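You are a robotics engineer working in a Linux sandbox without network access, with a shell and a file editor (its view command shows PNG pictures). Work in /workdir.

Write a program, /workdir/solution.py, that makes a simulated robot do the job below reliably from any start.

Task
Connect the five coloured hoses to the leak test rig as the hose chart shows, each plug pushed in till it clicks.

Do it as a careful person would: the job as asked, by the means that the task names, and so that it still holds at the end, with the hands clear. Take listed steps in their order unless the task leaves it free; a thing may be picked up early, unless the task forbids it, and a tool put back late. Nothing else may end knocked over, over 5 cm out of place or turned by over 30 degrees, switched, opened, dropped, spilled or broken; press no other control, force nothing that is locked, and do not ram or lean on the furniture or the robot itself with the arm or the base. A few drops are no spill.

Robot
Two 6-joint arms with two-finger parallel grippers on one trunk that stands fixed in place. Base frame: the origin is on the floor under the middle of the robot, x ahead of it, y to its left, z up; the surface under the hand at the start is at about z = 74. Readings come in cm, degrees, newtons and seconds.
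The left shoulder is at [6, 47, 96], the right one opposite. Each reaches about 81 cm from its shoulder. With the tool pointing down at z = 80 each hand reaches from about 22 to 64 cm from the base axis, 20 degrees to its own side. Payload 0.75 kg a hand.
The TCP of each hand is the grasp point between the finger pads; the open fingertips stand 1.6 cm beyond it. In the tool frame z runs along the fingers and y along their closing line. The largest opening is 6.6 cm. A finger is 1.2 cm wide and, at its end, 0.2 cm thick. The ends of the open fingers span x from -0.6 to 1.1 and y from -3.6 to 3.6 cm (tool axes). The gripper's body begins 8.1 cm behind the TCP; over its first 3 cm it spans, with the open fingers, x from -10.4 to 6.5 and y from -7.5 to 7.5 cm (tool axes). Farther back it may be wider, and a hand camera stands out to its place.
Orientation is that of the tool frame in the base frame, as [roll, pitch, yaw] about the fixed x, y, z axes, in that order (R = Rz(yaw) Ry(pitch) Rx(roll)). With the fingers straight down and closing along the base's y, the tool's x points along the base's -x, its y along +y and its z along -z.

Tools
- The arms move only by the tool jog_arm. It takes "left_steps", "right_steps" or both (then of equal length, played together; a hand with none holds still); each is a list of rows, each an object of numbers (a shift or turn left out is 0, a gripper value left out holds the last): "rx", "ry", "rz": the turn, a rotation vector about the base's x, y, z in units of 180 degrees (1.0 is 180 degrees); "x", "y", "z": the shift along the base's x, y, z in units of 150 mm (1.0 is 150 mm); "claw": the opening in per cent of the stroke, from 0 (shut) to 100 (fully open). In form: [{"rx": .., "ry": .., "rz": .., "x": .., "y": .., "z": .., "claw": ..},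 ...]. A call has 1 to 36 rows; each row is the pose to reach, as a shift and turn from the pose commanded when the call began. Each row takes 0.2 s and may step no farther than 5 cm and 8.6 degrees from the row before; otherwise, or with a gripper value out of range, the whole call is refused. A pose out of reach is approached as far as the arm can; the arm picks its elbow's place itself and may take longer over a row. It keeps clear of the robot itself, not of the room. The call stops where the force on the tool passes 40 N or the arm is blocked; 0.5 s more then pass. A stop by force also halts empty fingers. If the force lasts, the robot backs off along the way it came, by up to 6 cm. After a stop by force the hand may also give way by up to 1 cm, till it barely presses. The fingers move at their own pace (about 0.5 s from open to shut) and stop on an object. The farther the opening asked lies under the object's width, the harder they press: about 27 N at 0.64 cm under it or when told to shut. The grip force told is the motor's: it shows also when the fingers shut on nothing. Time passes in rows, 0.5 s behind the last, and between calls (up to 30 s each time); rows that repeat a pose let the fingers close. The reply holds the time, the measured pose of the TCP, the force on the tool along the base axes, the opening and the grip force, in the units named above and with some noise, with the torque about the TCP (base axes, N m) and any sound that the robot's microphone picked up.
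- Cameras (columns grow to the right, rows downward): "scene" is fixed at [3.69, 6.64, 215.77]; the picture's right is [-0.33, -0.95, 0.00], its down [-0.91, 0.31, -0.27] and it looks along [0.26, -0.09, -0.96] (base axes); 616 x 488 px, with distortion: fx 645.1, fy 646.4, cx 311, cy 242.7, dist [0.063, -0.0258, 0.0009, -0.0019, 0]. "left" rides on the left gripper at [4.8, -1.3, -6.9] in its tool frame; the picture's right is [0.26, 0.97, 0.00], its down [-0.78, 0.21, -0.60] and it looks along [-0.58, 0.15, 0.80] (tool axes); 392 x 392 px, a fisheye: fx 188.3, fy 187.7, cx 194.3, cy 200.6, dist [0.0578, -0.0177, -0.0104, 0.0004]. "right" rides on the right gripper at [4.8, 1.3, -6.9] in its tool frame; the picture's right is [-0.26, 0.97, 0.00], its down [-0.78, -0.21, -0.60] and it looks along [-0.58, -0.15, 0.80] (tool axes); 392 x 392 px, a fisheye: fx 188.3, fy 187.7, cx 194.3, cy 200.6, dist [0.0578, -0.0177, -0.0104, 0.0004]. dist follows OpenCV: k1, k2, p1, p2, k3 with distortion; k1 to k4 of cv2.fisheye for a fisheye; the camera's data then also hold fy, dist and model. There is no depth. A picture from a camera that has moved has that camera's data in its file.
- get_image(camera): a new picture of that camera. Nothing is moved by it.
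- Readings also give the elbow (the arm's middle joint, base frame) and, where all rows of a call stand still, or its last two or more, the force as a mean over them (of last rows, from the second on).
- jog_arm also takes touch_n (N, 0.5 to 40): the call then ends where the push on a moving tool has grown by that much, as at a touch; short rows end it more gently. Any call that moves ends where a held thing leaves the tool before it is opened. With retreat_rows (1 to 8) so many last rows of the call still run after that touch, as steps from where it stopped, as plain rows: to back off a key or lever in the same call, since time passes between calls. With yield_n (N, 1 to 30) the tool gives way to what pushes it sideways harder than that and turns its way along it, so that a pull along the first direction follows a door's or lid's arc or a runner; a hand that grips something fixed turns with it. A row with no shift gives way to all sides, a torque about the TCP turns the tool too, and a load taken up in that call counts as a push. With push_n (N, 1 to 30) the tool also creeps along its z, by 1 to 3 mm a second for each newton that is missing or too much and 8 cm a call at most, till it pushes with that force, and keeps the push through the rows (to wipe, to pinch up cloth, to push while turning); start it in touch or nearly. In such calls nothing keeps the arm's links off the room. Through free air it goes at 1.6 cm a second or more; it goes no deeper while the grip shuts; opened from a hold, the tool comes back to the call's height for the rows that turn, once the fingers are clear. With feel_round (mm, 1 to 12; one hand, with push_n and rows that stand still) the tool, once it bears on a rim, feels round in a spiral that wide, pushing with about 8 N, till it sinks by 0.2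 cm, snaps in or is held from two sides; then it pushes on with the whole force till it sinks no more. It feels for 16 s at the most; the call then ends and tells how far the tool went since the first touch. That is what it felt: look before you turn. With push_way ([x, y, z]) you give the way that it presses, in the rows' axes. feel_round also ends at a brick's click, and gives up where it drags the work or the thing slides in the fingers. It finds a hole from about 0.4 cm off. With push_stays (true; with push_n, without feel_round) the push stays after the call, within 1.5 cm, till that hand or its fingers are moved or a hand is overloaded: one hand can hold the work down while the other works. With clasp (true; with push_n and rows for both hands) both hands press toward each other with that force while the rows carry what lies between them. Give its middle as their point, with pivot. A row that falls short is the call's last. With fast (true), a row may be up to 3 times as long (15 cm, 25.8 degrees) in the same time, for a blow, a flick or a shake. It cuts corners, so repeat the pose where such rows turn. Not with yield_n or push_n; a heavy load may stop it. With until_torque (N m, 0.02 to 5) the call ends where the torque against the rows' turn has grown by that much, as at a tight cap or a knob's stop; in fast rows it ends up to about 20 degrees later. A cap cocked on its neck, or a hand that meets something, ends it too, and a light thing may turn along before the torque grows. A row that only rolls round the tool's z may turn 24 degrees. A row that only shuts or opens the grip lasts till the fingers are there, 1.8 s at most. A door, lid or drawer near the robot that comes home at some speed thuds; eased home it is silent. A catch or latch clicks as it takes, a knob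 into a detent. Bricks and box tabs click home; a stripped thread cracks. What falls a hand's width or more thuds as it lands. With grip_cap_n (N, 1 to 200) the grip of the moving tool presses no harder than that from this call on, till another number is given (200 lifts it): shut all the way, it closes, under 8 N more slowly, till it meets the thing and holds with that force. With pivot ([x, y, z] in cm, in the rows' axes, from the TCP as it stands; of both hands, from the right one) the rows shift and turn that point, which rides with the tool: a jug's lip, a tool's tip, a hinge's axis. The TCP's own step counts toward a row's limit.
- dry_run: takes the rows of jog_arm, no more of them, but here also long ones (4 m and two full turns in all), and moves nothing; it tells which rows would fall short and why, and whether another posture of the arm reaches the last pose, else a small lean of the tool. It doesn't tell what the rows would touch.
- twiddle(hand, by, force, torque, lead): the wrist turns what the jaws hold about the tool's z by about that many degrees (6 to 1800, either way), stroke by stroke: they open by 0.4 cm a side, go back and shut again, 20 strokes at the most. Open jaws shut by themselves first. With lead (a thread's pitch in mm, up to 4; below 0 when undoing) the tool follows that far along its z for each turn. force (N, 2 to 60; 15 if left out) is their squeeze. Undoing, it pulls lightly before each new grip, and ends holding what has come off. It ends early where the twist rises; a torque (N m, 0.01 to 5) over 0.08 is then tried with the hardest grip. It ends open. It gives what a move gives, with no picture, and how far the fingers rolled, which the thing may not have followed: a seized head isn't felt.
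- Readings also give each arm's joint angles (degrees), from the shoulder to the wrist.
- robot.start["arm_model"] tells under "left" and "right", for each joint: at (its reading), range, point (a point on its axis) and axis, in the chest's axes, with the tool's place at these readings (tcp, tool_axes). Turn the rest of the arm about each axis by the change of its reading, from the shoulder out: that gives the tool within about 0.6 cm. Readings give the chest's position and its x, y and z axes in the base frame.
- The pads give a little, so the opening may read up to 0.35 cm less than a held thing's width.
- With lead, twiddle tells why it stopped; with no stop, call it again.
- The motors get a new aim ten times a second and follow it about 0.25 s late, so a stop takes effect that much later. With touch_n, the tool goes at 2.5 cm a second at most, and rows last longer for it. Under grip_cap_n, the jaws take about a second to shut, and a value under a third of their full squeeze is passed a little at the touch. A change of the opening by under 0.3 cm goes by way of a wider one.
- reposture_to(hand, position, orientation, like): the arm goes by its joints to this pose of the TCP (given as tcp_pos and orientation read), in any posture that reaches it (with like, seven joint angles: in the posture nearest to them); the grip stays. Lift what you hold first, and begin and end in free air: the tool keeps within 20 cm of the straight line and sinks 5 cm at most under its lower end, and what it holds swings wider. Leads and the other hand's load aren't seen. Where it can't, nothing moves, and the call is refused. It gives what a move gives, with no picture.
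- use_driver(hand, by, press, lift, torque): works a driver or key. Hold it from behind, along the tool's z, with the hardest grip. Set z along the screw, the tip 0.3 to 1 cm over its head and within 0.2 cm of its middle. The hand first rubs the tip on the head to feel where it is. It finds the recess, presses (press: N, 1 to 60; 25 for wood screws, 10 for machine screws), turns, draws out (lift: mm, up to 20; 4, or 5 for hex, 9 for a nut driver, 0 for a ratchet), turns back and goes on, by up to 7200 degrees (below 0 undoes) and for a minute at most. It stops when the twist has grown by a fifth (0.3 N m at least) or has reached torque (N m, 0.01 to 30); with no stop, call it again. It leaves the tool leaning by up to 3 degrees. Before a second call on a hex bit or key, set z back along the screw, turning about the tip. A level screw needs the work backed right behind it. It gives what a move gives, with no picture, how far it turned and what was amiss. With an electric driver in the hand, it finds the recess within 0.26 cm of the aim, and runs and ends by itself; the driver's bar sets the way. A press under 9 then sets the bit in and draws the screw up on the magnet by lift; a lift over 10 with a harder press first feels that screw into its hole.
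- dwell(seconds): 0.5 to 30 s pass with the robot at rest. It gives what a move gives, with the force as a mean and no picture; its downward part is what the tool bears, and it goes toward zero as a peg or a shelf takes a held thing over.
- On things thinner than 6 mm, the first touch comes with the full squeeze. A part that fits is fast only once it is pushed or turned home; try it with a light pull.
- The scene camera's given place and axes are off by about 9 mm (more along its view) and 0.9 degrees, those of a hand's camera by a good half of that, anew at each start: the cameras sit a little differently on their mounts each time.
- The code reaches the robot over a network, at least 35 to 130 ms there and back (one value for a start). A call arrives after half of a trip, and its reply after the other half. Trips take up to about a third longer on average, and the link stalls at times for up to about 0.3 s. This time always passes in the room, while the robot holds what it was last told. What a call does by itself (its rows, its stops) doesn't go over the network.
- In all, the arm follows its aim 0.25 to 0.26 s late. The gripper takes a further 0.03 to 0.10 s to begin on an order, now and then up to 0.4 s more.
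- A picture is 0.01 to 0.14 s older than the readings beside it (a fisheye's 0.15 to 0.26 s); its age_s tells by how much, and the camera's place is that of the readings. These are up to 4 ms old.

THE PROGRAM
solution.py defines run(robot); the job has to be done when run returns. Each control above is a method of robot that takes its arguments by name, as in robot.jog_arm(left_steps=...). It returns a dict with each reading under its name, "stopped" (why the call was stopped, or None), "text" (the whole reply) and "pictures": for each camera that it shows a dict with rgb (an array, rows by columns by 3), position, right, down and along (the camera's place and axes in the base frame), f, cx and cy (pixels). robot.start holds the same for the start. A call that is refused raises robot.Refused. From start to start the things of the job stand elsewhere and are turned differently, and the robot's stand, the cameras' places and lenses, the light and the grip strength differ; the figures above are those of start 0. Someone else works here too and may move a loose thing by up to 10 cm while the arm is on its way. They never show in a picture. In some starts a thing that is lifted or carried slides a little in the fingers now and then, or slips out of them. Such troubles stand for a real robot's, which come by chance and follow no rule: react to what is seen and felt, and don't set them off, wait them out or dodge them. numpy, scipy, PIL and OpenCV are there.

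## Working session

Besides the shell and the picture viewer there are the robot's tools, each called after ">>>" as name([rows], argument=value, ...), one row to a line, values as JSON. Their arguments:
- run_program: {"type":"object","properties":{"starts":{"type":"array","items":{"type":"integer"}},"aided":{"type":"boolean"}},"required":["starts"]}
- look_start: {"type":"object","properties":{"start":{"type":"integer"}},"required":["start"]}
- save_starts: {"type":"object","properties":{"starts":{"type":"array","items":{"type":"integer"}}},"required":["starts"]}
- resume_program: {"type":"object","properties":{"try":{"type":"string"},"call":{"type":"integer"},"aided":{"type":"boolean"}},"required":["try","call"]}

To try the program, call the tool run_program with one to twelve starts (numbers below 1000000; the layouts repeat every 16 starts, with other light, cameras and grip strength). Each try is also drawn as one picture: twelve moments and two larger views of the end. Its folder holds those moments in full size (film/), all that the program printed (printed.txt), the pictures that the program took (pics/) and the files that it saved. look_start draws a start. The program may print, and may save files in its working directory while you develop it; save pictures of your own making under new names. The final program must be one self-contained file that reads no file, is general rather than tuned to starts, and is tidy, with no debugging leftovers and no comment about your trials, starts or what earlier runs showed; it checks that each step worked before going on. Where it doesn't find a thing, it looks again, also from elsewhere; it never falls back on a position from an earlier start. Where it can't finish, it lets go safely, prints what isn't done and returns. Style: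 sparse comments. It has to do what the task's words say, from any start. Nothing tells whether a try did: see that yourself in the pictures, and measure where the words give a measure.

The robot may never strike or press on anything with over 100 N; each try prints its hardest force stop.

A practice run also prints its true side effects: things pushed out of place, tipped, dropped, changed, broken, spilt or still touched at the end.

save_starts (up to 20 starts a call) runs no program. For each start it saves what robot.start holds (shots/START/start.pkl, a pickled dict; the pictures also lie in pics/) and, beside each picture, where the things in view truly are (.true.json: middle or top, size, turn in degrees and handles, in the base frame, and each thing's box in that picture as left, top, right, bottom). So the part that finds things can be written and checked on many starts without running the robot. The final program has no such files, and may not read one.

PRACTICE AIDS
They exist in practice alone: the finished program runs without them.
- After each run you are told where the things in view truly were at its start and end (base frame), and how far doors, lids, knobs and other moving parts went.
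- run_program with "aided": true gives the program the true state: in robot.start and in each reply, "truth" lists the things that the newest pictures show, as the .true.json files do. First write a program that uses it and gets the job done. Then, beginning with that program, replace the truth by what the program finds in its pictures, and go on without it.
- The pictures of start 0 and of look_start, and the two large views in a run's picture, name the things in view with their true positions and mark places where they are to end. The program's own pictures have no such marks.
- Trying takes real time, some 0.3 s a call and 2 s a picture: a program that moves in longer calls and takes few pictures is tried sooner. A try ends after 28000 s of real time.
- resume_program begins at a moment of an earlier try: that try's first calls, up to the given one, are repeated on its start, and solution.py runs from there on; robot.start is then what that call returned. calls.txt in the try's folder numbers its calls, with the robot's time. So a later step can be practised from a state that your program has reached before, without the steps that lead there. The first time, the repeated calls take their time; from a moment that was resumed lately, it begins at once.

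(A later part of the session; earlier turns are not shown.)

```bash
cd /workdir && cat src/3_rig.py src/4_plugs.py
```

```text
# ---------------------------------------------------------------- rig
# The rig's frame: x = 0 in the front of its boxes, y = 0 in their middle, z = 0 on the table.

DARK, SLATE, LIGHT, AZURE = (65, 66, 68), (96, 107, 116), (171, 172, 174), (60, 95, 140)
BOXES = [("SILENCER", 5.75, 36.82, 30.1, 9.06, DARK), ("REGULATOR", 6.59, 27.92, 20.14, 9.99, SLATE),
         ("FILL VALVE", 7.7, 17.22, 0.8, 10.5, LIGHT), ("LEAK SENSOR", 9.8, -1.85, -18.12, 13.96, AZURE),
         ("SEAL HEAD", 6.26, -20.8, -28.2, 10.14, LIGHT), ("TANK", 3.76, -29.94, -37.46, 9.06, SLATE)]
PORTS = [("VENT", 2.62, 33.5), ("AIR", 1.67, 24), ("EXHAUST", 4.4, 14.5), ("SUPPLY", 3.7, 9), ("OUT", 1.95, 3.5),
         ("INLET", 2.85, -4.5), ("TEST", 2.37, -10), ("REFERENCE", 4.63, -15.5), ("PART", 2.49, -24.5),
         ("VOLUME", 4.02, -33.75)]
SOCKETS = np.array([[-1.23, y, 4.93] for _, _, y in PORTS])
TEXELS = 30


def draw_front():
    front = np.zeros((15 * TEXELS, 80 * TEXELS, 3), np.float32)

    def area(left, right, top, bottom):
        return front[round((15 - top) * TEXELS):round((15 - bottom) * TEXELS),
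                     round((40 - left) * TEXELS):round((40 - right) * TEXELS)]

    def write(text, width, y, z):
        sizes = {"I ": 0.28, "FLT": 0.61, "EPSVXY": 0.667, "OG": 0.78, "M": 0.83}
        ends = np.cumsum([0] + [next((w for k, w in sizes.items() if letter in k), 0.722) for letter in text])
        em = width / (ends[-1] - 0.07)
        ends = y + (ends[-1] / 2 - ends) * em
        for letter, left, right in zip(text, ends, ends[1:]):
            glyph = cv2.putText(np.zeros((120, 120), np.uint8), letter, (20, 95), cv2.FONT_HERSHEY_SIMPLEX, 3, 255, 15)
            u, v, w, h = cv2.boundingRect(glyph)
            if w:
                bearing = em * (0.015 if letter in "ATVXY" else 0.035)
                patch = area(left - bearing, right + bearing, z + 0.344 * em, z - 0.344 * em)
                ink = cv2.resize(glyph[v:v + h, u:u + w], patch.shape[1::-1], interpolation=cv2.INTER_AREA) / 255
                patch += ink[..., None] * ((35 if patch.mean() > 125 else 255) - patch)

    for title, width, left, right, _, colour in BOXES:
        area(left + 0.5, right - 0.5, 15, 0)[:] = colour
        write(title, width, (left + right) / 2, 8.34)
    for label, width, y in PORTS:
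        write(label, width, y, 6.87)
    area(-5.04, -15.0, 13.17, 9.71)[:] = 195, 190, 150
    return blur(front, 0.8)


FRONT = draw_front()
RIG = ([Solid(lattice((0, 8.44), box[2:4], (0.5, box[4])), box[5]) for box in BOXES]
       + [Solid(lattice((-0.4, 9), (-39.2, 39.2), (0, 0.88)), (125, 120, 119)),
          Solid(lattice((-0.63, -0.47), (-39.2, 39.2), (0.65, 0.87)), (194,) * 3),
          Solid(lattice((-3, 9), (-41, 41), (-1, 0)), (170,) * 3)]
       + [Solid(socket + part[:, [0, 2, 1]], (grey,) * 3) for socket in SOCKETS for part, grey in (
           (prism((0, 1), 0.97, 16), 171), (prism((-0.01, 0.1), 0.37, 12), 71),
           (prism((0.46, 1.3), 1.2, 6), 119))])


def render_rig(view):
    """The rig as the view should show it: colours, the points seen, and where they can be trusted."""
    rays = view.rays()
    depth, which, normal = cast(RIG, view.eye, rays)
    points = view.eye + np.minimum(depth, 60)[..., None] * rays
    shade = 1 - 0.45 * abs(normal[..., 1]) + 0.02 * normal[..., 2]
    rgb = np.array([solid.colour for solid in RIG])[which] * shade[..., None]
    x, y, z = np.moveaxis(points, -1, 0)
    front = (which >= 0) & (which < len(BOXES)) & (normal[..., 0] < -0.5)
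    if front.any():
        rgb[front] = sample(FRONT, np.c_[40 - y[front], 15 - z[front]] * TEXELS - 0.5)
    digits = (abs(y + 10) < 4.5) & (abs(z - 11.4) < 0.95)
    return rgb, points, (which >= 0) & (z > -0.01) & ~digits & ~((x > 1.5) & (z > 8.5))


def contrast(rgb, mask, sigma):
    """Band-passed log colours of even local strength, blind to exposure and colour cast."""
    mask = mask.astype(np.float32)[..., None]

    def mean(image, s):
        return blur(image * mask, s).reshape(image.shape) / (blur(mask, s)[..., None] + 1e-4)

    level = np.log(mean(rgb, sigma) + 25)
    band = level - mean(level, 2.5 * sigma)
    return mask * band / np.sqrt(mean((band ** 2).sum(2, keepdims=True), 3 * sigma) + 0.006)


def shrink(image, factor):
    return cv2.resize(np.asarray(image, np.float32), None, fx=1 / factor, fy=1 / factor, interpolation=cv2.INTER_AREA)


def search_rig(view, usable, shifts, sigma):
    rgb, points, known = render_rig(view)
    model, seen = contrast(rgb, known, sigma), np.dstack([contrast(view.rgb, usable, sigma), usable])
    marks = known & view.camera.field & (norm(model) > 0.4)
    if not marks.any():
        return
    points, model = (part[marks][::1 + marks.sum() // 1500] for part in (points, model))
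    scores = []
    for batch in np.array_split(shifts, 1 + len(shifts) // 200):
        found = sample(seen, view.pixels(points - batch[:, None]))
        scores += list((found[..., :3] * model).sum((1, 2)) / (found[..., 3] @ norm(model) ** 2 + 30) ** 0.75)
    view.p = view.p + shifts[np.argmax(scores)]


def align_rig(view, usable, start, doubt, levels):
    """Moves the view's pose till the rig matches; returns the correlation and the pose's information matrix."""
    match, information = 0, np.zeros((6, 6))
    for factor, sigma in levels:
        rgb, points, known = render_rig(view)
        known &= view.camera.field
        if (known & usable).sum() < 300:
            return 0, np.zeros((6, 6))
        points = points[known]
        pixels, flow = view.pixels(points), np.zeros(known.shape + (2, 6), np.float32)
        ways = list(np.eye(3)) + [np.cross(axis, points - view.p) for axis in np.eye(3)]
        flow[known] = np.stack([(view.pixels(points - 1e-3 * way) - pixels) * 1e3 for way in ways], -1)
        flow, rgb = flow[factor // 2::factor, factor // 2::factor] / factor, shrink(rgb, factor)
        for _ in range(4):
            warped = np.zeros(known.shape + (4,), np.float32)
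            warped[known] = sample(np.dstack([view.rgb, usable]), view.pixels(points))
            warped = shrink(warped, factor)
            mask = warped[..., 3] > 0.95
            model, seen = contrast(rgb, mask, sigma), contrast(warped[..., :3], mask, sigma)
            inner = ~grow(~mask, 1)
            weight = (1 / (1 + (blur(norm(seen - model) ** 2, 2 * sigma) / 0.4) ** 2))[inner]
            dv, du = (slope[inner] for slope in np.gradient((model + seen) / 2, axis=(0, 1)))
            jacobian = (du[..., None] * flow[inner][:, None, 0] + dv[..., None] * flow[inner][:, None, 1])
            weighted = (jacobian * weight[:, None, None]).reshape(-1, 6).T / (15 * sigma ** 2)
            information, prior = weighted @ jacobian.reshape(-1, 6), np.diag(1 / np.square(doubt))
            gone = np.r_[view.p - start[0], angle(view.R @ start[1].T)]
            step = -np.linalg.solve(information + prior, weighted @ (seen - model)[inner].ravel() + prior @ gone)
            view.p, view.R = view.p + step[:3], turn(step[3:]) @ view.R
            match = (seen * model).sum() / np.sqrt((seen ** 2).sum() * (model ** 2).sum() + 1)
    return match, information


# ---------------------------------------------------------------- plugs
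# A plug's frame: x toward its nose; ferrule from -2.5, six-sided body from -1.7 to 1.1, nose to 2.5.

COLOURS = ("black", "blue", "green", "red", "yellow")
NOSE, LYING, MIDDLE = 2.5, 0.8, -0.35 * X
BODY = prism((-1.65, 0.95), 0.89, 6)
FACES = np.array([[0, np.cos(a), np.sin(a), -0.77] for a in (np.arange(6) + 0.5) * 60 * DEG]
                 + [[-1, 0, 0, -1.65], [1, 0, 0, -0.95]])
EDGES = np.array([[k, k + 6, k, (k - 1) % 6] for k in range(6)]
                 + [[6 * end + k, 6 * end + (k + 1) % 6, k, 6 + end] for end in (0, 1) for k in range(6)])


class Plug:
    def __init__(self, colour, pose, quality):
        self.colour, self.pose, self.quality = colour, pose, quality
        self.p, (self.roll, self.pitch, self.heading) = pose[:3], (pose[3:] + 180) % 360 - 180
        self.R = Rotation.from_euler("xyz", pose[3:], degrees=True).as_matrix()


def frames(poses):
    return poses[..., :3], Rotation.from_euler("xyz", poses[..., 3:], degrees=True).as_matrix()


def balanced(view):
    """The picture relative to the colour and the local brightness of the table."""
    rays = view.rays()
    x, y, _ = np.moveaxis(view.eye + rays * view.eye[2] / np.maximum(-rays[..., 2:], 1e-3), -1, 0)
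    table = view.free & (x < -1.5) & (x > -29) & (abs(y) < 48)
    rgb = blur(view.rgb / (np.median(view.rgb[table if table.sum() > 500 else view.free], 0) + 1), 0.6)
    bare = table & (rgb.min(2) > 0.6) & (np.ptp(rgb, axis=2) < 0.12)
    sums = cv2.resize(blur(shrink(np.dstack([rgb.mean(2) * bare, bare]), 4), 5), bare.shape[::-1]) + 0.02
    return rgb * sums[..., 1:] / sums[..., :1]


def tint(rgb, colour):
    r, g, b = np.moveaxis(rgb, -1, 0)
    if colour == "black":
        return np.clip(0.75 - 2 * rgb.max(-1) + rgb.min(-1), 0, None)
    return np.clip({"blue": b - np.maximum(r, 2 * g - b), "green": g - np.maximum(r, b), "red": r - np.maximum(g, 2 * g - b),
                    "yellow": np.minimum(r, g) - b - abs(r - g) / 2}[colour], 0, None)


def painted(rgb, colour):
    return tint(rgb, colour) > (0.15 if colour == "black" else 0.05 + 0.18 * rgb.max(-1))


def outline_score(view, image, places, axes, width):
    """Mean step of the image across the body's outline for each pose; pixels that are NaN do not count."""
    corners = view.pixels(places[:, None] + BODY @ axes.transpose(0, 2, 1))
    facing = np.einsum("nij,ni->nj", axes, view.eye - places) @ FACES[:, :3].T + FACES[:, 3] > 0
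    n, edge = np.nonzero(facing[:, EDGES[:, 2]] != facing[:, EDGES[:, 3]])
    a, b = corners[n, EDGES[edge, 0]], corners[n, EDGES[edge, 1]]
    out = unit(b - a)[:, ::-1] * [width, -width]
    out *= np.sign(((a - corners.mean(1)[n]) * out).sum(1, keepdims=True))
    pixels = a + np.array([0.125, 0.375, 0.625, 0.875])[:, None, None] * (b - a)
    step = np.nan_to_num(sample(image, pixels - out) - sample(image, pixels + out), nan=0.25).mean(0)
    return np.bincount(n, step * norm(b - a), len(places)) / (np.bincount(n, norm(b - a), len(places)) + 1e-9)


def maximise(score, start, scatter, rounds=10, count=250):
    random = np.random.default_rng(0)
    trials = start + scatter * random.normal(size=(2 * count, len(start)))
    for _ in range(rounds):
        scores = score(trials)
        best = trials[np.argsort(-scores)[:count // 8]]
        trials = best[:8].mean(0) + random.normal(size=(count, len(best))) @ (best - best.mean(0)) * 1.2 / len(best) ** 0.5
        trials[0] = best[0]
    return best[0], scores.max()


def paint_image(view, rgb, usable, colour, place):
    """1 where the colour is as strong as at the place, 0 on the table, NaN where something else is in the way."""
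    image, own = tint(rgb, colour), painted(rgb, colour)
    level = np.percentile(sample(image, view.pixels(place + lattice(*[spread(0.5, 0.25)] * 2, [0]))), 65)
    others = np.any([painted(rgb, other) for other in COLOURS if other != colour], 0) & ~own
    return np.where(usable & ~others, np.minimum(image / max(level, 0.1), 1), np.nan).astype(np.float32)


def fit_plug(view, image, colour, start, doubt):
    pose, size = start, view.camera.focal[0] / norm(start[:3] - view.eye)
    for width, scatter in ((max(0.25 * size, 1.5), [0.35, 0.35, 0.05, 1, 1, 8]), (1.4, [0.15, 0.15, 0.15, 8, 2, 4])):
        pose, _ = maximise(lambda poses: outline_score(view, image, *frames(poses), width)
                           - 0.01 * (((poses - start) / doubt) ** 2).sum(1), pose, scatter, 8, 160)
    return Plug(colour, pose, outline_score(view, image, *frames(pose[None]), max(0.3 * size, 2))[0])


def orient(view, image, plug):
    """Turns the plug round if its hose shows at the other end."""
    fan = lattice(np.arange(2.3, 3.9, 0.2), spread(0.4, 0.1), [0])
    ahead, behind = (np.nan_to_num(sample(image, view.pixels(plug.p + (fan * [way, 1, 1] + MIDDLE) @ plug.R.T)), nan=0.3)
                     .reshape(-1, 9).max(1).mean() for way in (1, -1))
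    if ahead < behind + 0.25 * plug.R[0, 0]:
        return plug
    return Plug(plug.colour, np.r_[plug.p + 2 * plug.R @ MIDDLE, -plug.roll, -plug.pitch, plug.heading + 180], plug.quality)


def find_plugs(view, usable, colours=COLOURS, middle=(-19, 0), half=(19, 60)):
    """Plugs that lie on the table, the clearest first."""
    xs, ys = (centre + spread(extent, 0.125) for centre, extent in zip(middle, half))
    rgb, patch = balanced(view), lattice(xs, ys, [LYING]).reshape(len(xs), len(ys), 3)
    top = sample(np.dstack([rgb, usable]), view.pixels(patch))
    seen = (top[..., 3] > 0.9) & (patch[..., 0] < -0.8)
    masks = {colour: painted(top[..., :3], colour) & seen for colour in COLOURS}
    bare, plugs = seen & ~np.any(list(masks.values()), 0), []
    trials = lattice(spread(0.6, 0.3), spread(0.6, 0.3), [0], [0], [0], np.arange(-90, 90, 12))
    trials[:, :3] -= frames(trials)[1] @ MIDDLE
    for colour in colours:
        own = blur(masks[colour], 4)
        density = own / (own + blur(bare, 4) + 0.1) * (blur(bare, 14) > 0.15)
        peaks = (density > 0.62) & (density == cv2.dilate(density, np.ones((15, 15))))
        places = []
        for place in patch[peaks][np.argsort(-density[peaks])]:
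            if len(places) < 8 and all(norm(place - other) > 1 for other in places):
                places.append(place)
                image, poses = paint_image(view, rgb, usable, colour, place), trials + np.r_[place, 0, 0, 0]
                scores = outline_score(view, image, *frames(poses), max(0.35 * view.camera.focal[0] / norm(place - view.eye), 2))
                if scores.max() > 0.4:
                    plug = fit_plug(view, image, colour, poses[scores.argmax()], [2, 2, 0.25, 15, 4, 40])
                    plugs.append(orient(view, image, plug))
    return distinct(plug for plug in sorted(plugs, key=lambda plug: -plug.quality) if plug.quality > 0.45)


def distinct(plugs):
    kept = []
    for plug in plugs:
        if all(other.colour != plug.colour or norm(other.p - plug.p) > 1.6 for other in kept):
            kept.append(plug)
    return kept


def rim(x, radius, degrees, roll=None):
    """Points on a rim of the plug by their angle from above, with outward ways; six-sided if a roll is given."""
    face = degrees if roll is None else np.round((degrees - roll) / 60) * 60 + roll
    phi, face = np.radians(degrees), np.radians(face)
    radius = radius / np.cos(phi - face)
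    return np.c_[0 * phi + x, radius * np.sin(phi), radius * np.cos(phi)], np.c_[0 * phi, np.sin(face), np.cos(face)]


def plug_marks(view, colour, roll):
    """Edges and bright rims of a plug seen from behind: (image, is a bright line, weight, rim)."""
    rgb = balanced(view)
    light, white = np.log(rgb.mean(2) + 0.1), np.log(rgb.min(2) + 0.15)
    paint = -light if colour == "black" else 2 * tint(rgb, colour) / (rgb.max(2) + 0.3)
    top = np.arange(-75, 76, 10)
    return [(paint, False, 1, rim(0.95, 0.77, top, roll)),
            (paint, False, 0.7, rim(-1.65, 0.77, np.r_[85:150:10, -85:-150:-10], roll)),
            (-paint, False, 0.3, rim(-1.72, 0.45, spread(90, 15))),
            (light, True, 0.7, rim(-1.66, 0.73, top, roll)),
            (white, True, 1, rim(-2.48, 0.42, spread(100, 12.5)))]


def marks_score(view, marks, places, axes):
    total = 0
    for image, bright_line, weight, (points, ways) in marks:
        middle, beyond = (view.pixels(places[:, None] + at @ axes.transpose(0, 2, 1))
                          for at in (points, points + 0.05 * ways))
        out = unit(beyond - middle) * (2.5 if bright_line else 1.5)
        inner, outer = sample(image, middle - out), sample(image, middle + out)
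        strength = 2 * sample(image, middle) - inner - outer - abs(inner - outer) / 2 if bright_line else inner - outer
        total = total + weight * np.arcsinh(strength / 0.2).mean(1)
    return total


def fit_held(view, colour, held, opening):
    """The held plug's (place, axes) in the tool frame, sought near the given ones, and how well it shows."""
    marks = plug_marks(view, colour, 30 if opening < 1.57 else 0)
    place, axes, doubt = view.p + view.R @ held[0], view.R @ held[1], np.array([0.25, 0.03, 0.12, 5, 3, 0.7])

    def score(poses):
        shifts, turns = frames(poses)
        return (marks_score(view, marks, place + shifts @ axes.T, axes @ turns)
                - 0.06 * np.sqrt(1 + (poses / doubt) ** 2).sum(1))

    pose, quality = max((maximise(score, np.r_[along, np.zeros(5)], [0.3, 0.06, 0.2, 5, 5, 1], 12)
                         for along in (-0.7, -0.2, 0.2, 0.7, 1.3)), key=lambda fit: fit[1])
    shift, turned = frames(pose)
    return (held[0] + held[1] @ shift, held[1] @ turned), quality


# ---------------------------------------------------------------- chart

DOTS = np.array([23.2, 16.5, 9.8, 5.9, 2.1, -3.4, -7.2, -11, -17.1, -23.2])


def chart_colours(view):
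    """The colours of the chart's row of dots, which stand for the sockets from left to right; None if unclear."""
    zs, ys = np.arange(10, 28, 0.2), np.arange(-48, 48, 0.2)
    plane = lattice([22], zs, ys)[:, [0, 2, 1]].reshape(len(zs), len(ys), 3)
    sheet = sample(view.rgb * view.free[..., None], view.pixels(plane))
    sheet = (sheet + 5) / (cv2.morphologyEx(blur(sheet, 1), cv2.MORPH_CLOSE, np.ones((21, 21))) + 5)
    disc = cv2.getStructuringElement(cv2.MORPH_ELLIPSE, (5, 5))
    blots = blur(cv2.morphologyEx(1 - sheet.min(2), cv2.MORPH_OPEN, disc), 2.5)
    blots -= np.maximum(np.roll(blots, 9, 1), np.roll(blots, -9, 1))

    def cells(rows):
        y, z, scale, slope, skew = rows.T[..., None]
        return np.stack([y + scale * DOTS + skew * (DOTS ** 2 - 200) - ys[0], z + slope * DOTS - zs[0]], -1) / 0.2

    def score(rows):
        return sample(blots, cells(rows)).mean(1)

    rows = lattice(spread(20, 0.5), 19 + spread(5, 0.5), 1 + spread(0.15, 0.03), spread(0.06, 0.03), spread(0.004, 0.002))
    row, _ = maximise(score, rows[score(rows).argmax()], [0.3, 0.3, 0.015, 0.015, 0.001])
    dots = sample(blur(sheet, 1.5), cells(row[None]))[0]
    tints = np.array([tint(dots, colour) for colour in COLOURS])
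    names = [COLOURS[k] for k in tints.argmax(0)]
    clear = tints.max(0).min() > 0.08 and sample(blots, cells(row[None])).min() > 0.1
    return names if clear and all(names.count(colour) == 2 for colour in COLOURS) else None
```

```bash
cd /workdir && cat src/5_hand.py src/6_job.py
```

```text
# ---------------------------------------------------------------- hand

BENCH = np.array([55.0, 0, 74])
HOLD = 1.15 * Z
TRAVEL = 10
HAND_POINTS = np.r_[lattice([-10.4, 6.5], [-4, 0, 4], [-8.1]), lattice([-4, 4], [-7.5, 7.5], [-8.1]),
                    lattice([-3], [-6, 0, 6], [-4.5])]
TOPPERS = (13.5, 14.5, 14, 14, 12, 17)


def holding(point, tilt, heading=0.0, roll=0.0):
    """The tool pose that has the held plug's middle at this point."""
    R = tool_axes(tilt, heading, roll)
    return point - R @ HOLD, R


def between(a, b, count):
    way = angle(b[1] @ a[1].T)
    return [(a[0] + k * (b[0] - a[0]), turn(k * way) @ a[1]) for k in np.linspace(0, 1, count + 1)[1:]]


def clearance(p, R):
    x, y, z = (p + HAND_POINTS @ R.T).T
    gaps = [np.maximum.reduce([front - x, y - box[2], box[3] - y, z - top])
            for box, topper in zip(BOXES, TOPPERS) for front, top in ((0, box[4]), (2, topper))]
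    return min(np.min(gaps), z.min())


def plug_shadow(view, plugs):
    """Pixels that plugs at these (place, axes) may cover."""
    solids = [Solid(p + prism((-2.6, 1.3), 1.1, 8) @ R.T) for p, R in plugs]
    return cast(solids, view.eye, view.rays())[1] >= 0


class Hand:
    """An arm with its camera, moved in the rig's frame; each look at the rig corrects its readings."""

    def __init__(self, robot, side):
        self.robot, self.side, self.sign = robot, side, 1 if side == "left" else -1
        self.arm = Arm(robot, side)
        self.camera = Camera(robot.start["pictures"][side], self.arm)
        self.origin, self.facing = BENCH, np.eye(3)
        self.error, self.usual, self.sureness = np.zeros(6), np.zeros(6), np.zeros((6, 6))

    def pose(self, error=None):
        error = self.error if error is None else error
        return (self.arm.p - self.origin) @ self.facing + error[:3], turn(error[3:]) @ self.facing.T @ self.arm.R

    def reading(self, p, R):
        return self.origin + self.facing @ (p - self.error[:3]), self.facing @ turn(-self.error[3:]) @ R

    def station(self, x, y, z, tilt):
        """A pose x from the rig's front, y from the robot's middle to this hand's side, z over the table."""
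        return np.array([x, ((BENCH - self.origin) @ self.facing)[1] + self.sign * y, z]), tool_axes(tilt)

    def move(self, *poses, **how):
        if not self.arm.move([self.reading(*pose) for pose in poses], **how):
            raise Failed(f"the {self.side} arm was stopped")

    def snap(self):
        self.arm.read(self.robot.dwell(seconds=0.5))
        return self.robot.get_image(camera=self.side)["pictures"][self.side]["rgb"]

    def locate(self, rgb):
        """Searches the whole bench for the rig."""
        view = View(self.camera, rgb, self.arm.opening, *self.pose())
        start = view.p, view.R
        search_rig(view, view.free, lattice(spread(12, 3), spread(18, 1), spread(4, 1)), 3)
        match, _ = align_rig(view, view.free, start, [10] * 3 + [5 * DEG] * 3, ((4, 1), (4, 1), (2, 1), (1, 1.2)))
        return view if match > 0.6 else None

    def look(self, plugs=(), held=None):
        """A view placed by the rig in it; plugs are (place, axes) that hide parts of it, held one in the tool frame."""
        view = View(self.camera, self.snap(), self.arm.opening, *self.pose(self.usual))
        start, doubt = (view.p, view.R), np.array([0.5] * 3 + [1.2 * DEG] * 3)
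        plugs = list(plugs) + ([(view.p + view.R @ held[0], view.R @ held[1])] if held else [])
        rgb = balanced(view)
        hoses = painted(rgb, "red") | painted(rgb, "green") | (tint(rgb, "yellow") > 0.3)
        usable = view.free & ~grow(hoses, 2) & ~plug_shadow(view, plugs)
        search_rig(view, usable, lattice(spread(1, 1), spread(1.5, 0.25), spread(1.5, 0.25)), 2.5)
        view.match, information = align_rig(view, usable, start, doubt, ((2, 1.2), (1, 1.2), (1, 1.2)))
        p, R = self.pose(np.zeros(6))
        error = np.r_[view.p - p, angle(view.R @ R.T)]
        view.placed = view.match > 0.5 and norm((error - self.usual) / doubt) < 7
        if view.placed:
            weight = np.linalg.inv(np.linalg.inv(information + 1e-3 * np.eye(6)) + np.diag((doubt / 2) ** 2))
            self.sureness = 0.75 * self.sureness + weight
            self.usual = self.usual + np.linalg.solve(self.sureness + np.diag(doubt ** -2), weight @ (error - self.usual))
            self.error = error
        view.p, view.R = self.pose()
        return view

    def effort(self, poses, q=None):
        """How awkward these poses are in turn, for the joints and beside the rig, and the last posture."""
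        q, worst = self.arm.zero if q is None else q, 0
        for pose in poses:
            q, gap = self.arm.inverse(*self.reading(*pose), q), clearance(*pose)
            if q is None or gap < 0.5 or q[2] < 25 * DEG or q[4] < 6 * DEG or (
                    np.minimum(q - self.arm.limits[:, 0], self.arm.limits[:, 1] - q).min() < 10 * DEG):
                return np.inf, None
            worst = max(worst, max(55 - q[2] / DEG, 0) ** 2 / 100 + max(22 - q[4] / DEG, 0) ** 2 / 30
                        + 2 * max(2 - gap, 0) ** 2)
        return worst, q

    def plan(self, plug, goal, rolls=(0, 10, 20, 30)):
        """The cheapest (cost, tilt, roll) for taking the plug to the goal."""
        best = np.inf, None, None
        for tilt in (30, 25, 35, 20, 40, 15):
            if abs(tilt - 29) / 5 > best[0]:
                break
            grasp, over = (holding(plug.p + up * Z, tilt, plug.heading) for up in (0, TRAVEL - plug.p[2]))
            taking, q = self.effort(between((over[0] - 8 * X + 4 * Z, tool_axes(15)), over, 2) + [grasp, over])
            for roll in rolls if q is not None else ():
                cost = taking + abs(tilt - 29) / 5 + roll / 15 + (roll / 20) ** 3
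                if cost < best[0]:
                    ahead = holding(np.r_[goal[0] - 4, goal[1], TRAVEL], tilt, 0, -self.sign * roll)
                    cost += self.effort(between(over, ahead, 4) + [holding(goal, tilt, 0, -self.sign * roll)], q)[0]
                    best = min(best, (cost, tilt, -self.sign * roll), key=lambda option: option[0])
        return best


# ---------------------------------------------------------------- job

SEATED = SOCKETS - 1.1 * X
PUSHES = ((0.4, 0), (0.8, 5), (1, 10), (1.1, 14), (1.2, 18), (1.3, 22))


class Job:
    def __init__(self, robot):
        self.robot = robot
        self.hands = [Hand(robot, side) for side in ("left", "right")]
        self.chart, self.done = None, set()

    def seated(self):
        return [(SEATED[port], np.eye(3)) for port in self.done]

    def find_rig(self):
        views = []
        for hand in self.hands:
            shots = [(self.robot.start["pictures"][hand.side]["rgb"], hand.arm.opening)]
            for x, y, z, tilt in ((32, 20, 104, 55), (30, 16, 110, 45), (38, 24, 100, 55)):
                hand.arm.reposture([x, hand.sign * y, z], tool_axes(tilt))
                shots.append((hand.snap(), hand.arm.opening))
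                hand.camera.calibrate(shots)
                view = hand.locate(shots[-1][0])
                if view:
                    views.append(view)
                    break
            else:
                raise Failed("the rig was not found")
        read, seen = np.array([hand.arm.p for hand in self.hands]), np.array([view.p for view in views])
        yaw = np.arcsin(np.cross(unit(seen[0] - seen[1]), unit(read[0] - read[1]))[2])
        facing = turn(yaw * Z * (abs(yaw) > 3 * DEG))
        for hand, view in zip(self.hands, views):
            hand.origin, hand.facing = np.r_[(read - seen @ facing.T).mean(0)[:2], BENCH[2]], facing
            p, R = hand.pose()
            hand.error = hand.usual = np.r_[view.p - p, angle(view.R @ R.T)]

    def read_chart(self):
        for hand in self.hands:
            hand.move(hand.station(-8, 14, 30, 65))
            hand.look()
            hand.move(hand.station(-17, 20, 21, 10))
        self.chart = "black blue black blue yellow yellow red green red green".split()

    def overview(self):
        found = []
        for hand in self.hands:
            hand.move(hand.station(-17, 20, 21, 10), pace=4.5, opening=STROKE)
            view = hand.look(self.seated())
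            found += [(norm(plug.p - view.eye), plug)
                      for plug in find_plugs(view, view.free & ~plug_shadow(view, self.seated()))]
        plugs = []
        for _, plug in sorted(found, key=lambda entry: entry[0]):
            if all(other.colour != plug.colour or norm(other.p - plug.p) > 1.7 for other in plugs):
                plugs.append(plug)
        return plugs

    def choose(self, plugs):
        options = []
        for plug in plugs:
            ports = [port for port, colour in enumerate(self.chart) if colour == plug.colour and port not in self.done]
            mates = [other for other in plugs if other.colour == plug.colour and other is not plug]
            if not ports:
                continue
            port = ports[-1] if mates and mates[0].p[1] > plug.p[1] else ports[0]
            extra = sum(max(norm(mate.p - SEATED[port]) - 22, 0) for mate in mates) + len(ports)
            extra += sum(abs(other.p[1] - SEATED[port, 1]) < 4 for other in plugs if other.colour != plug.colour) * 2
            for hand in self.hands:
                cost, tilt, roll = hand.plan(plug, SEATED[port])
                if cost < np.inf:
                    options.append((0.2 * cost + extra, hand, plug, port, tilt, roll))
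        return min(options, key=lambda option: option[0])[1:] if options else None

    def pick(self, hand, plug, tilt):
        hand.move(holding(np.r_[plug.p[:2], TRAVEL], tilt, plug.heading), holding(plug.p + 5.5 * Z, tilt, plug.heading),
                  opening=3.6)
        for height in (2, 0.7):
            view = hand.look(self.seated())
            near = find_plugs(view, view.free & ~plug_shadow(view, self.seated()), [plug.colour], plug.p[:2], (5, 5))
            near = [other for other in near if norm(other.p - plug.p) < 2.5]
            if not near:
                raise Failed(f"the {plug.colour} plug is no longer there")
            plug = min(near, key=lambda other: norm(other.p - plug.p))
            hand.move(holding(np.r_[plug.p[:2], LYING + height], tilt, plug.heading), pace=1.5, opening=3.2)
        hand.move(holding(np.r_[plug.p[:2], LYING - 0.05], tilt, plug.heading), free=False)
        hand.arm.grip(0)
        if not 1.3 < hand.arm.opening < 1.95:
            raise Failed(f"the {plug.colour} plug was not gripped")
        hand.move(holding(np.r_[plug.p[:2], 3], tilt, plug.heading), pace=1.5)
        return plug

    def insert(self, hand, plug, port, tilt, roll):
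        held = HOLD, tool_axes(tilt).T
        up = turn(roll * DEG * X) @ Z
        contact, drop = SOCKETS[port] - NOSE * X, up * max(tilt - 24, 0) * 0.055
        hand.move(holding(np.r_[plug.p[:2], TRAVEL], tilt, plug.heading),
                  holding(np.r_[contact[0] - 3, contact[1], TRAVEL], tilt, 0, roll),
                  holding(contact - 3 * X, tilt, 0, roll), pace=2.5)
        for attempt in range(2):
            hand.look(self.seated(), held)
            hand.move(holding(contact - 1.4 * X - drop, tilt, 0, roll), pace=1.5)
            view = hand.look(self.seated(), held)
            if hand.arm.opening < 1.2:
                raise Failed(f"the {plug.colour} plug slipped out")
            hole = find_hole(view, view.free, SOCKETS[port])
            if hole is not None:
                contact = hole - NOSE * X
            for gap in (0.7, 0.3):
                hand.move(holding(contact - gap * X, tilt, 0, roll))
            if self.push(hand, holding(contact, tilt, 0, roll)):
                self.done.add(port)
                hand.arm.grip(3.2)
                p, R = hand.pose()
                hand.move((p - 3 * R[:, 2], R), pace=1.5)
                hand.look(self.seated())
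                return
            hand.move(holding(contact - 3 * X, tilt, 0, roll), pace=1.5)
        raise Failed(f"the {plug.colour} plug did not click")

    def push(self, hand, contact):
        arm, (p, R) = hand.arm, contact
        lag, way = arm.lag(), hand.facing @ X
        for depth, force in PUSHES:
            moved = arm.move([hand.reading(p + depth * X, R)], lag=lag + arm.strain(force * way, arm.p + arm.R @ HOLD))
            clicked = "snap" in str(arm.reply.get("heard"))
            if clicked or not moved or (force >= 10 and hand.pose()[0][0] - p[0] < 0.45):
                break
        arm.move([(arm.p, arm.R)], lag=arm.sag)
        return clicked

    def work(self):
        self.find_rig()
        self.read_chart()
        for _ in range(12):
            option = self.choose(self.overview())
            if not option:
                break
            hand, plug, port, tilt, roll = option
            self.hands.sort(key=lambda other: other is not hand)
            self.hands[1].move(self.hands[1].station(-17, 36, 21, 5), pace=4.5)
            try:
                self.insert(hand, self.pick(hand, plug, tilt), port, tilt, roll)
            except Failed as trouble:
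                print(trouble)
                hand.arm.grip(3.2)
            p, R = hand.pose()
            hand.move((np.r_[p[0] - 2, p[1], TRAVEL + 3], R))


def run(robot):
    Job(robot).work()
```

```bash
cd /workdir && cat trace.py dev.py sheet.py calls.py picks.py det.py
```

```text
def _trace():
    import functools
    np.set_printoptions(precision=2,suppress=True,linewidth=200)
    f=open('trace.txt','w'); st={'n':0,'d':0}
    globals()['_say']=lambda *a:print('%4d'%_Rec.n,' '*st['d'],*a,file=f,flush=True)
    def sh(a):
        if isinstance(a,Plug): return '%s%s h%.0f p%.0f r%.0f q%.2f'%(a.colour,a.p,a.heading,a.pitch,a.roll,a.quality)
        if isinstance(a,Hand): return a.side
        if isinstance(a,View): return 'V%.2f'%getattr(a,'match',-1)
        if isinstance(a,(list,tuple)): return '('+', '.join(filter(None,map(sh,a)))+')'
        if isinstance(a,np.ndarray): return str(a) if a.size<7 else ''
        if isinstance(a,(float,np.floating)): return '%.2f'%a
        return str(a) if isinstance(a,(int,str,bool,type(None),np.integer,np.bool_,set)) else ''
    def wrap(o,n,pre=True):
        g=o[n] if isinstance(o,dict) else getattr(o,n)
        def w(*a,**k):
            if pre: _say('>',n,sh(a))
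            st['d']+=1
            try: r=g(*a,**k)
            except Exception as e: st['d']-=1; _say('!',n,repr(e)); raise
            st['d']-=1
            if n=='look':
                import pickle; h=a[0]; _say('look',h.side,'%.2f'%r.match,r.placed,'p',r.p,'e',h.error[:3],h.error[3:]/DEG,'op',h.arm.opening)
                pickle.dump((_Rec.n,h.side,r.p,r.R,r.match,h.origin,h.camera.place,a[1:]),open('views.pkl','ab'))
            elif r is not None or not pre: _say('<',n,sh(r))
            return r
        o.__setitem__(n,w) if isinstance(o,dict) else setattr(o,n,w)
    for n in ('pick','insert','push','put_down','release','recover','inspect','shift','clear_hose','pull_out'):
        if hasattr(Job,n): wrap(Job,n)
    for n in ('overview','choose','read_chart'): wrap(Job,n,False)
    wrap(Hand,'look',False)
    for n in ('find_hole','fit_held','chart_colours','seat_gap'):
        if n in globals(): wrap(globals(),n,False)
class _Rec:
    n=0
    def __init__(s,r):
        s._r=r; s.Refused=r.Refused; s.start=r.start; s._f=open('log.pkl','wb'); s._w('start',{},r.start)
    def _w(s,*a):
        import pickle; pickle.dump(a,s._f); s._f.flush()
    def __getattr__(s,n):
        f=getattr(s._r,n)
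        def g(**kw):
            r=f(**kw); _Rec.n+=1; s._w(n,kw,dict(r))
            if r.get('stopped') or r.get('heard'): _say('*',r.get('stopped'),r.get('heard'))
            return r
        return g
_run=run
def run(robot):
    import time; t=time.time(); _trace()
    try: _run(_Rec(robot))
    finally: print('real',round(time.time()-t),'cpu',round(time.process_time()))
from sol import *
import geo, pickle, time, types, glob, sys
from geo import save, grid, up, log
np.set_printoptions(precision=2,suppress=True,linewidth=190)
def pose(r,h): return np.array(r[h+'_tcp_pos']),Rotation.from_euler('xyz',r[h+'_orientation'],degrees=True).as_matrix()
def fake(r,h): p,R=pose(r,h); return types.SimpleNamespace(p=p,R=R)
def shots(L,h):
    o=[]; last=L[0][2]
    for i,(n,kw,r) in enumerate(L):
        if n!='get_image': last=r
        if h in (r.get('pictures') or {}): o.append(types.SimpleNamespace(i=i,rgb=r['pictures'][h]['rgb'],op=last[h+'_opening'],p=pose(last,h)[0],R=pose(last,h)[1],truth=r.get('truth'),last=last))
    return o
def camera(L,h):
    c=Camera(L[0][2]['pictures'][h],fake(L[0][2],h)); c.calibrate([(s.rgb,s.op) for s in shots(L,h)[:2]]); return c
def outline(rgb,m,col=(255,0,255)):
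    o=np.array(rgb,'u1'); o[grow(m,1)&~m]=col; return o
flip=lambda im:np.ascontiguousarray(im[::-1,::-1])
gam=lambda im,g=.7:(255*(np.clip(im,0,255)/255)**g).astype('u1')
def views(run,st):
    L=log(run,st); f=open(glob.glob(f'/workdir/runs/{run:03d}_start{st}/views.pkl')[0],'rb'); o={}; C={}
    while True:
        try: n,h,p,R,m,org,place,args=pickle.load(f)
        except EOFError: return L,o
        if h not in C: C[h]=Camera(L[0][2]['pictures'][h],fake(L[0][2],h)); C[h].place=place
        v=View(C[h],L[n][2]['pictures'][h]['rgb'],L[n-1][2][h+'_opening'],p,R); v.h=h; v.n=n; v.match=m; v.args=args; v.op=L[n-1][2][h+'_opening']; v.last=L[n-1][2]; v.key=(run,st,n)
        v.org=np.array([min((52,57),key=lambda x:abs(x-org[0])) if min(abs(org[0]-52),abs(org[0]-57))<1 else round(org[0]),5*round(org[1]/5),74.]); v.org0=org
        v.truth=[(t['name'].split()[0],t['centre']-v.org,(t['yaw']+270)%360-180,t['tilt']-90) for t in L[n][2].get('truth') or [] if 'plug' in t['name']]; o[n]=v
def trace(run,st): return open(glob.glob(f'/workdir/runs/{run:03d}_start{st}/trace.txt')[0]).read().split('\n')
def tag(im,s): im=np.ascontiguousarray(im); cv2.putText(im,str(s),(2,14),0,.5,(255,255,0),1); return im
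# sheet.py run st:n,n st:n ...
from dev import *
run=int(sys.argv[1]); ims=[]
for a in sys.argv[2:]:
    st,ns=a.split(':'); L=log(run,st)
    for n in map(int,ns.split(',')):
        while L[n][0]!='get_image': n-=1
        ims.append(tag(flip(gam(list(L[n][2]['pictures'].values())[0]['rgb'],.85)),f'{st}:{n}'))
save('a',grid(ims,min(4,len(ims))) if len(ims)>2 else up(grid(ims,len(ims)),1.7))
# calls.py run st:a-b ...
from dev import *
run=int(sys.argv[1])
for a in sys.argv[2:]:
    st,ns=a.split(':'); L=log(run,st); a,b=map(int,ns.split('-')); print('start',st); aim={}
    for i,(n,kw,r) in enumerate(L[:b+1]):
        if n=='reposture_to': aim[kw['hand']]=np.array(kw['position'])
        if n!='jog_arm': continue
        h='left' if 'left_steps' in kw else 'right'; w=kw[h+'_steps'][-1]; p,R=pose(r,h); aim[h]=aim.get(h,p)+15*np.array([w[k] for k in 'xyz'])
        T=[t for t in r.get('truth') or [] if 'plug' in t['name']]; t=min(T,key=lambda t:norm(t['centre']-p)) if T else None
        if i>=a: print(i,h[0],len(kw[h+'_steps']),p,(aim[h]-p).round(1),np.round(r[h+'_orientation']),'F',np.round(r[h+'_force']),r[h+'_opening'],*((t['centre'],t['yaw']+90,t['tilt']-90) if t else ()),r.get('heard') or '','STOP' if r['stopped'] else '')
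        if r['stopped']: aim[h]=p
from dev import *
import re
run=int(sys.argv[1])
for st in sys.argv[2:]:
    L,V=views(run,st)
    for l in trace(run,st):
        m=re.match(r'\s*(\d+)\s+< pick (\w+)\[(.*?)\] h(\S+)',l)
        if not m: continue
        n=int(m[1]); v=V[max(k for k in V if k<n and V[k].op>2)]; est=np.array(m[3].split(),float); t=min(v.truth,key=lambda t:norm(t[1]-est)); F=turn(t[2]*DEG*Z)
        p0,R0=pose(v.last,v.h); o=[]
        g=next(i for i in range(v.n,n+1) if L[i][0]=='jog_arm' and L[i][2][v.h+'_opening']<2)
        for i in (g-1,g,g+1):
            p,R=pose(L[i][2],v.h); P=v.p+p-p0+v.R@R0.T@R@HOLD; tt=min((x for x in L[i][2]['truth'] if 'plug' in x['name']),key=lambda x:norm(x['centre']-v.org-P)); o.append(((tt['centre']-v.org-P)@F).round(1))
        w=V.get(min([k for k in V if k>n]+[1e9])); 
        if w and w.op<2: tw=min(w.truth,key=lambda t:norm(t[1]-w.p)); o.append((tw[1]-w.p-w.R@HOLD).round(1))
        print(st,n,m[2][:4],'est',(est-t[1])@F,'%.0f'%(float(m[4])-t[2]),*o)
from dev import *
run=int(sys.argv[1]); TP=[];FP=[];FN=[];t0=time.time();N=0
for st in sys.argv[2:]:
    L,V=views(run,st)
    for n,v in V.items():
        if v.R[0,2]>.8: c=chart_colours(v); print(c and ''.join(x[2] for x in c),end=' '); continue
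        if v.op<3.5: continue
        N+=1; us=v.free&~plug_shadow(v,v.args[0] if v.args else []); P=find_plugs(v,us); T=[t for t in v.truth if t[1][2]<2.5]
        for p in P:
            c=[t for t in T if t[0]==p.colour and norm(t[1]-p.p)<1.6]
            if c: TP.append(np.r_[p.p-c[0][1],(p.heading-c[0][2]+180)%360-180,p.quality,norm(p.p-v.eye),v.op,p.colour=='black',int(st),n])
            else: FP.append((st,n,p.colour[:4],round(p.quality,2).item(),int(v.op),*p.p[:2].astype(int).tolist()))
        for t in T:
            if sample(us,v.pixels(t[1]+BODY)).mean()>.9 and norm((t[1]-v.eye)[:2])<1.1*v.eye[2] and not any(p.colour==t[0] and norm(t[1]-p.p)<1.6 for p in P): FN.append((st,n,t[0]))
TP=np.array(TP); print('\n',(time.time()-t0)/N)
for nm,m in(('near',TP[:,5]<17),('over',(TP[:,6]>6)&(TP[:,5]<40))):
    for b in(0,1): A=TP[m&(TP[:,7]==b)]; print(nm,b,len(A),np.median(A[:,:5],0),np.percentile(abs(A[:,:4]),95,axis=0),np.percentile(A[:,4],[0,5]),A[abs(A[:,3])>15][:,[8,9,3]].astype(int).tolist())
print('FP',len(FP),sorted([f for f in FP if f[4]==6],key=lambda f:-f[3])[:14]); print('FN',FN)
```

View /workdir/start0/pics/000_scene.png

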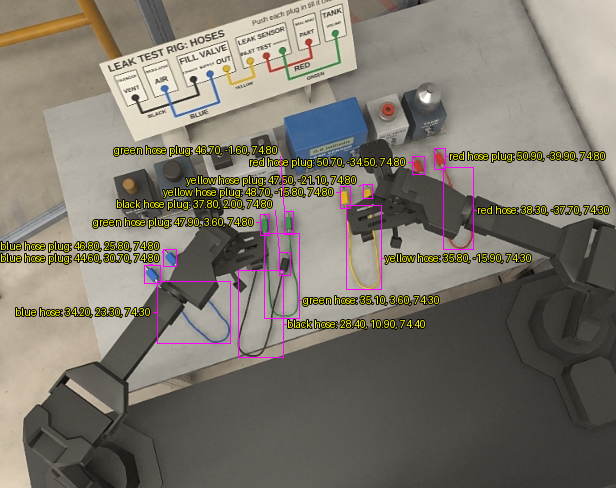

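```bash
cd /workdir && ls runs runs/009_start1 runs/009_start1/film shots | head -80; cat geo.py
```

```text
runs:
002_start0
003_start0
004_start0
005_start17
005_start21
005_start25
005_start31
006_start0
007_start16
008_start0
009_start0
009_start1
009_start5
009_start9
010_start1

runs/009_start1:
calls.txt
film
film.png
log.pkl
pics
printed.txt
solution.py
trace.txt
views.pkl

runs/009_start1/film:
00_0s.png
01_23s.png
02_47s.png
03_70s.png
04_95s.png
05_118s.png
06_156s.png
07_196s.png
08_242s.png
09_301s.png
10_372s.png
11_453s.png

shots:
0
1
10
11
12
13
14
15
2
3
4
5
6
7
8
9
import numpy as np, cv2, pickle, json
def axes(c): 
    R=np.array([c['right'],c['down'],c['along']],float); u,_,v=np.linalg.svd(R); return u@v
def proj_cam(c,q):
    q=np.asarray(q,float); d=np.asarray(c['dist'])
    if c['model']=='fisheye':
        r=np.hypot(q[...,0],q[...,1])+1e-12; t=np.arctan2(r,q[...,2]); t2=t*t
        s=t*(1+t2*(d[0]+t2*(d[1]+t2*(d[2]+t2*d[3]))))/r
        x,y=q[...,0]*s,q[...,1]*s
    else:
        a,b=q[...,0]/q[...,2],q[...,1]/q[...,2]; r2=a*a+b*b
        s=1+r2*(d[0]+r2*(d[1]+r2*d[4]))
        x=a*s+2*d[2]*a*b+d[3]*(r2+2*a*a); y=b*s+d[2]*(r2+2*b*b)+2*d[3]*a*b
    return np.stack([c['cx']+c['f']*x,c['cy']+c['fy']*y],-1)
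def proj(c,P): return proj_cam(c,(np.asarray(P,float)-c['position'])@axes(c).T)
def rays_cam(c,uv):
    uv=np.asarray(uv,float).reshape(-1,1,2); K=np.array([[c['f'],0,c['cx']],[0,c['fy'],c['cy']],[0,0,1]])
    if c['model']=='fisheye':
        d=c['dist']; xy=(uv[:,0]-[c['cx'],c['cy']])/[c['f'],c['fy']]; r=np.hypot(*xy.T)+1e-12; t=r.copy()
        for _ in range(30):
            t2=t*t; t=r/(1+t2*(d[0]+t2*(d[1]+t2*(d[2]+t2*d[3]))))
        return np.c_[xy*(np.sin(t)/r)[:,None],np.cos(t)]
    n=cv2.undistortPoints(uv,K,np.asarray(c['dist'],float))[:,0]
    q=np.c_[n,np.ones(len(n))]; return q/np.linalg.norm(q,axis=1)[:,None]
def rays(c,uv): return rays_cam(c,uv)@axes(c)
def on_z(c,uv,z):
    d=rays(c,uv); return c['position']+d*((z-c['position'][2])/d[:,2])[:,None]
def ortho(c,z,x0=15,x1=85,y0=-50,y1=50,s=10):
    X,Y=np.meshgrid(np.arange(x1,x0,-1/s),np.arange(y1,y0,-1/s),indexing='ij')
    uv=proj(c,np.stack([X,Y,0*X+z],-1)).astype('f4')
    return cv2.remap(c['rgb'],uv[...,0],uv[...,1],cv2.INTER_CUBIC)
def start(i): return pickle.load(open(f'/workdir/shots/{i}/start.pkl','rb'))
def save(n,rgb): cv2.imwrite(f'/workdir/v/{n}.png',rgb[...,::-1] if rgb.ndim==3 else rgb)
def grid(ims,n):
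    ims=list(ims)
    while len(ims)%n: ims.append(0*ims[0])
    return np.vstack([np.hstack(ims[i:i+n]) for i in range(0,len(ims),n)])
def up(im,k): return cv2.resize(im,None,fx=k,fy=k,interpolation=cv2.INTER_CUBIC)
def load(f):
    r=pickle.load(open(f,'rb')); c=list(r['pictures'].values())[0]; c['reply']=r; return c
def pin(c,along,f,w,h,up=(0,0,1)):
    a=np.array(along,float); a/=np.linalg.norm(a); r=np.cross(a,up); r/=np.linalg.norm(r); d=np.cross(a,r)
    U,V=np.meshgrid(np.arange(w)-w/2,np.arange(h)-h/2)
    uv=proj(c,c['position']+a+U[...,None]/f*r+V[...,None]/f*d).astype('f4')
    return cv2.remap(c['rgb'],uv[...,0],uv[...,1],cv2.INTER_CUBIC)
def log(d,st='*'):
    import glob
    f=open(glob.glob(f'/workdir/runs/{d:03d}_start{st}/log.pkl')[0],'rb'); o=[]
    try:
        while True: o.append(pickle.load(f))
    except EOFError: return o
```

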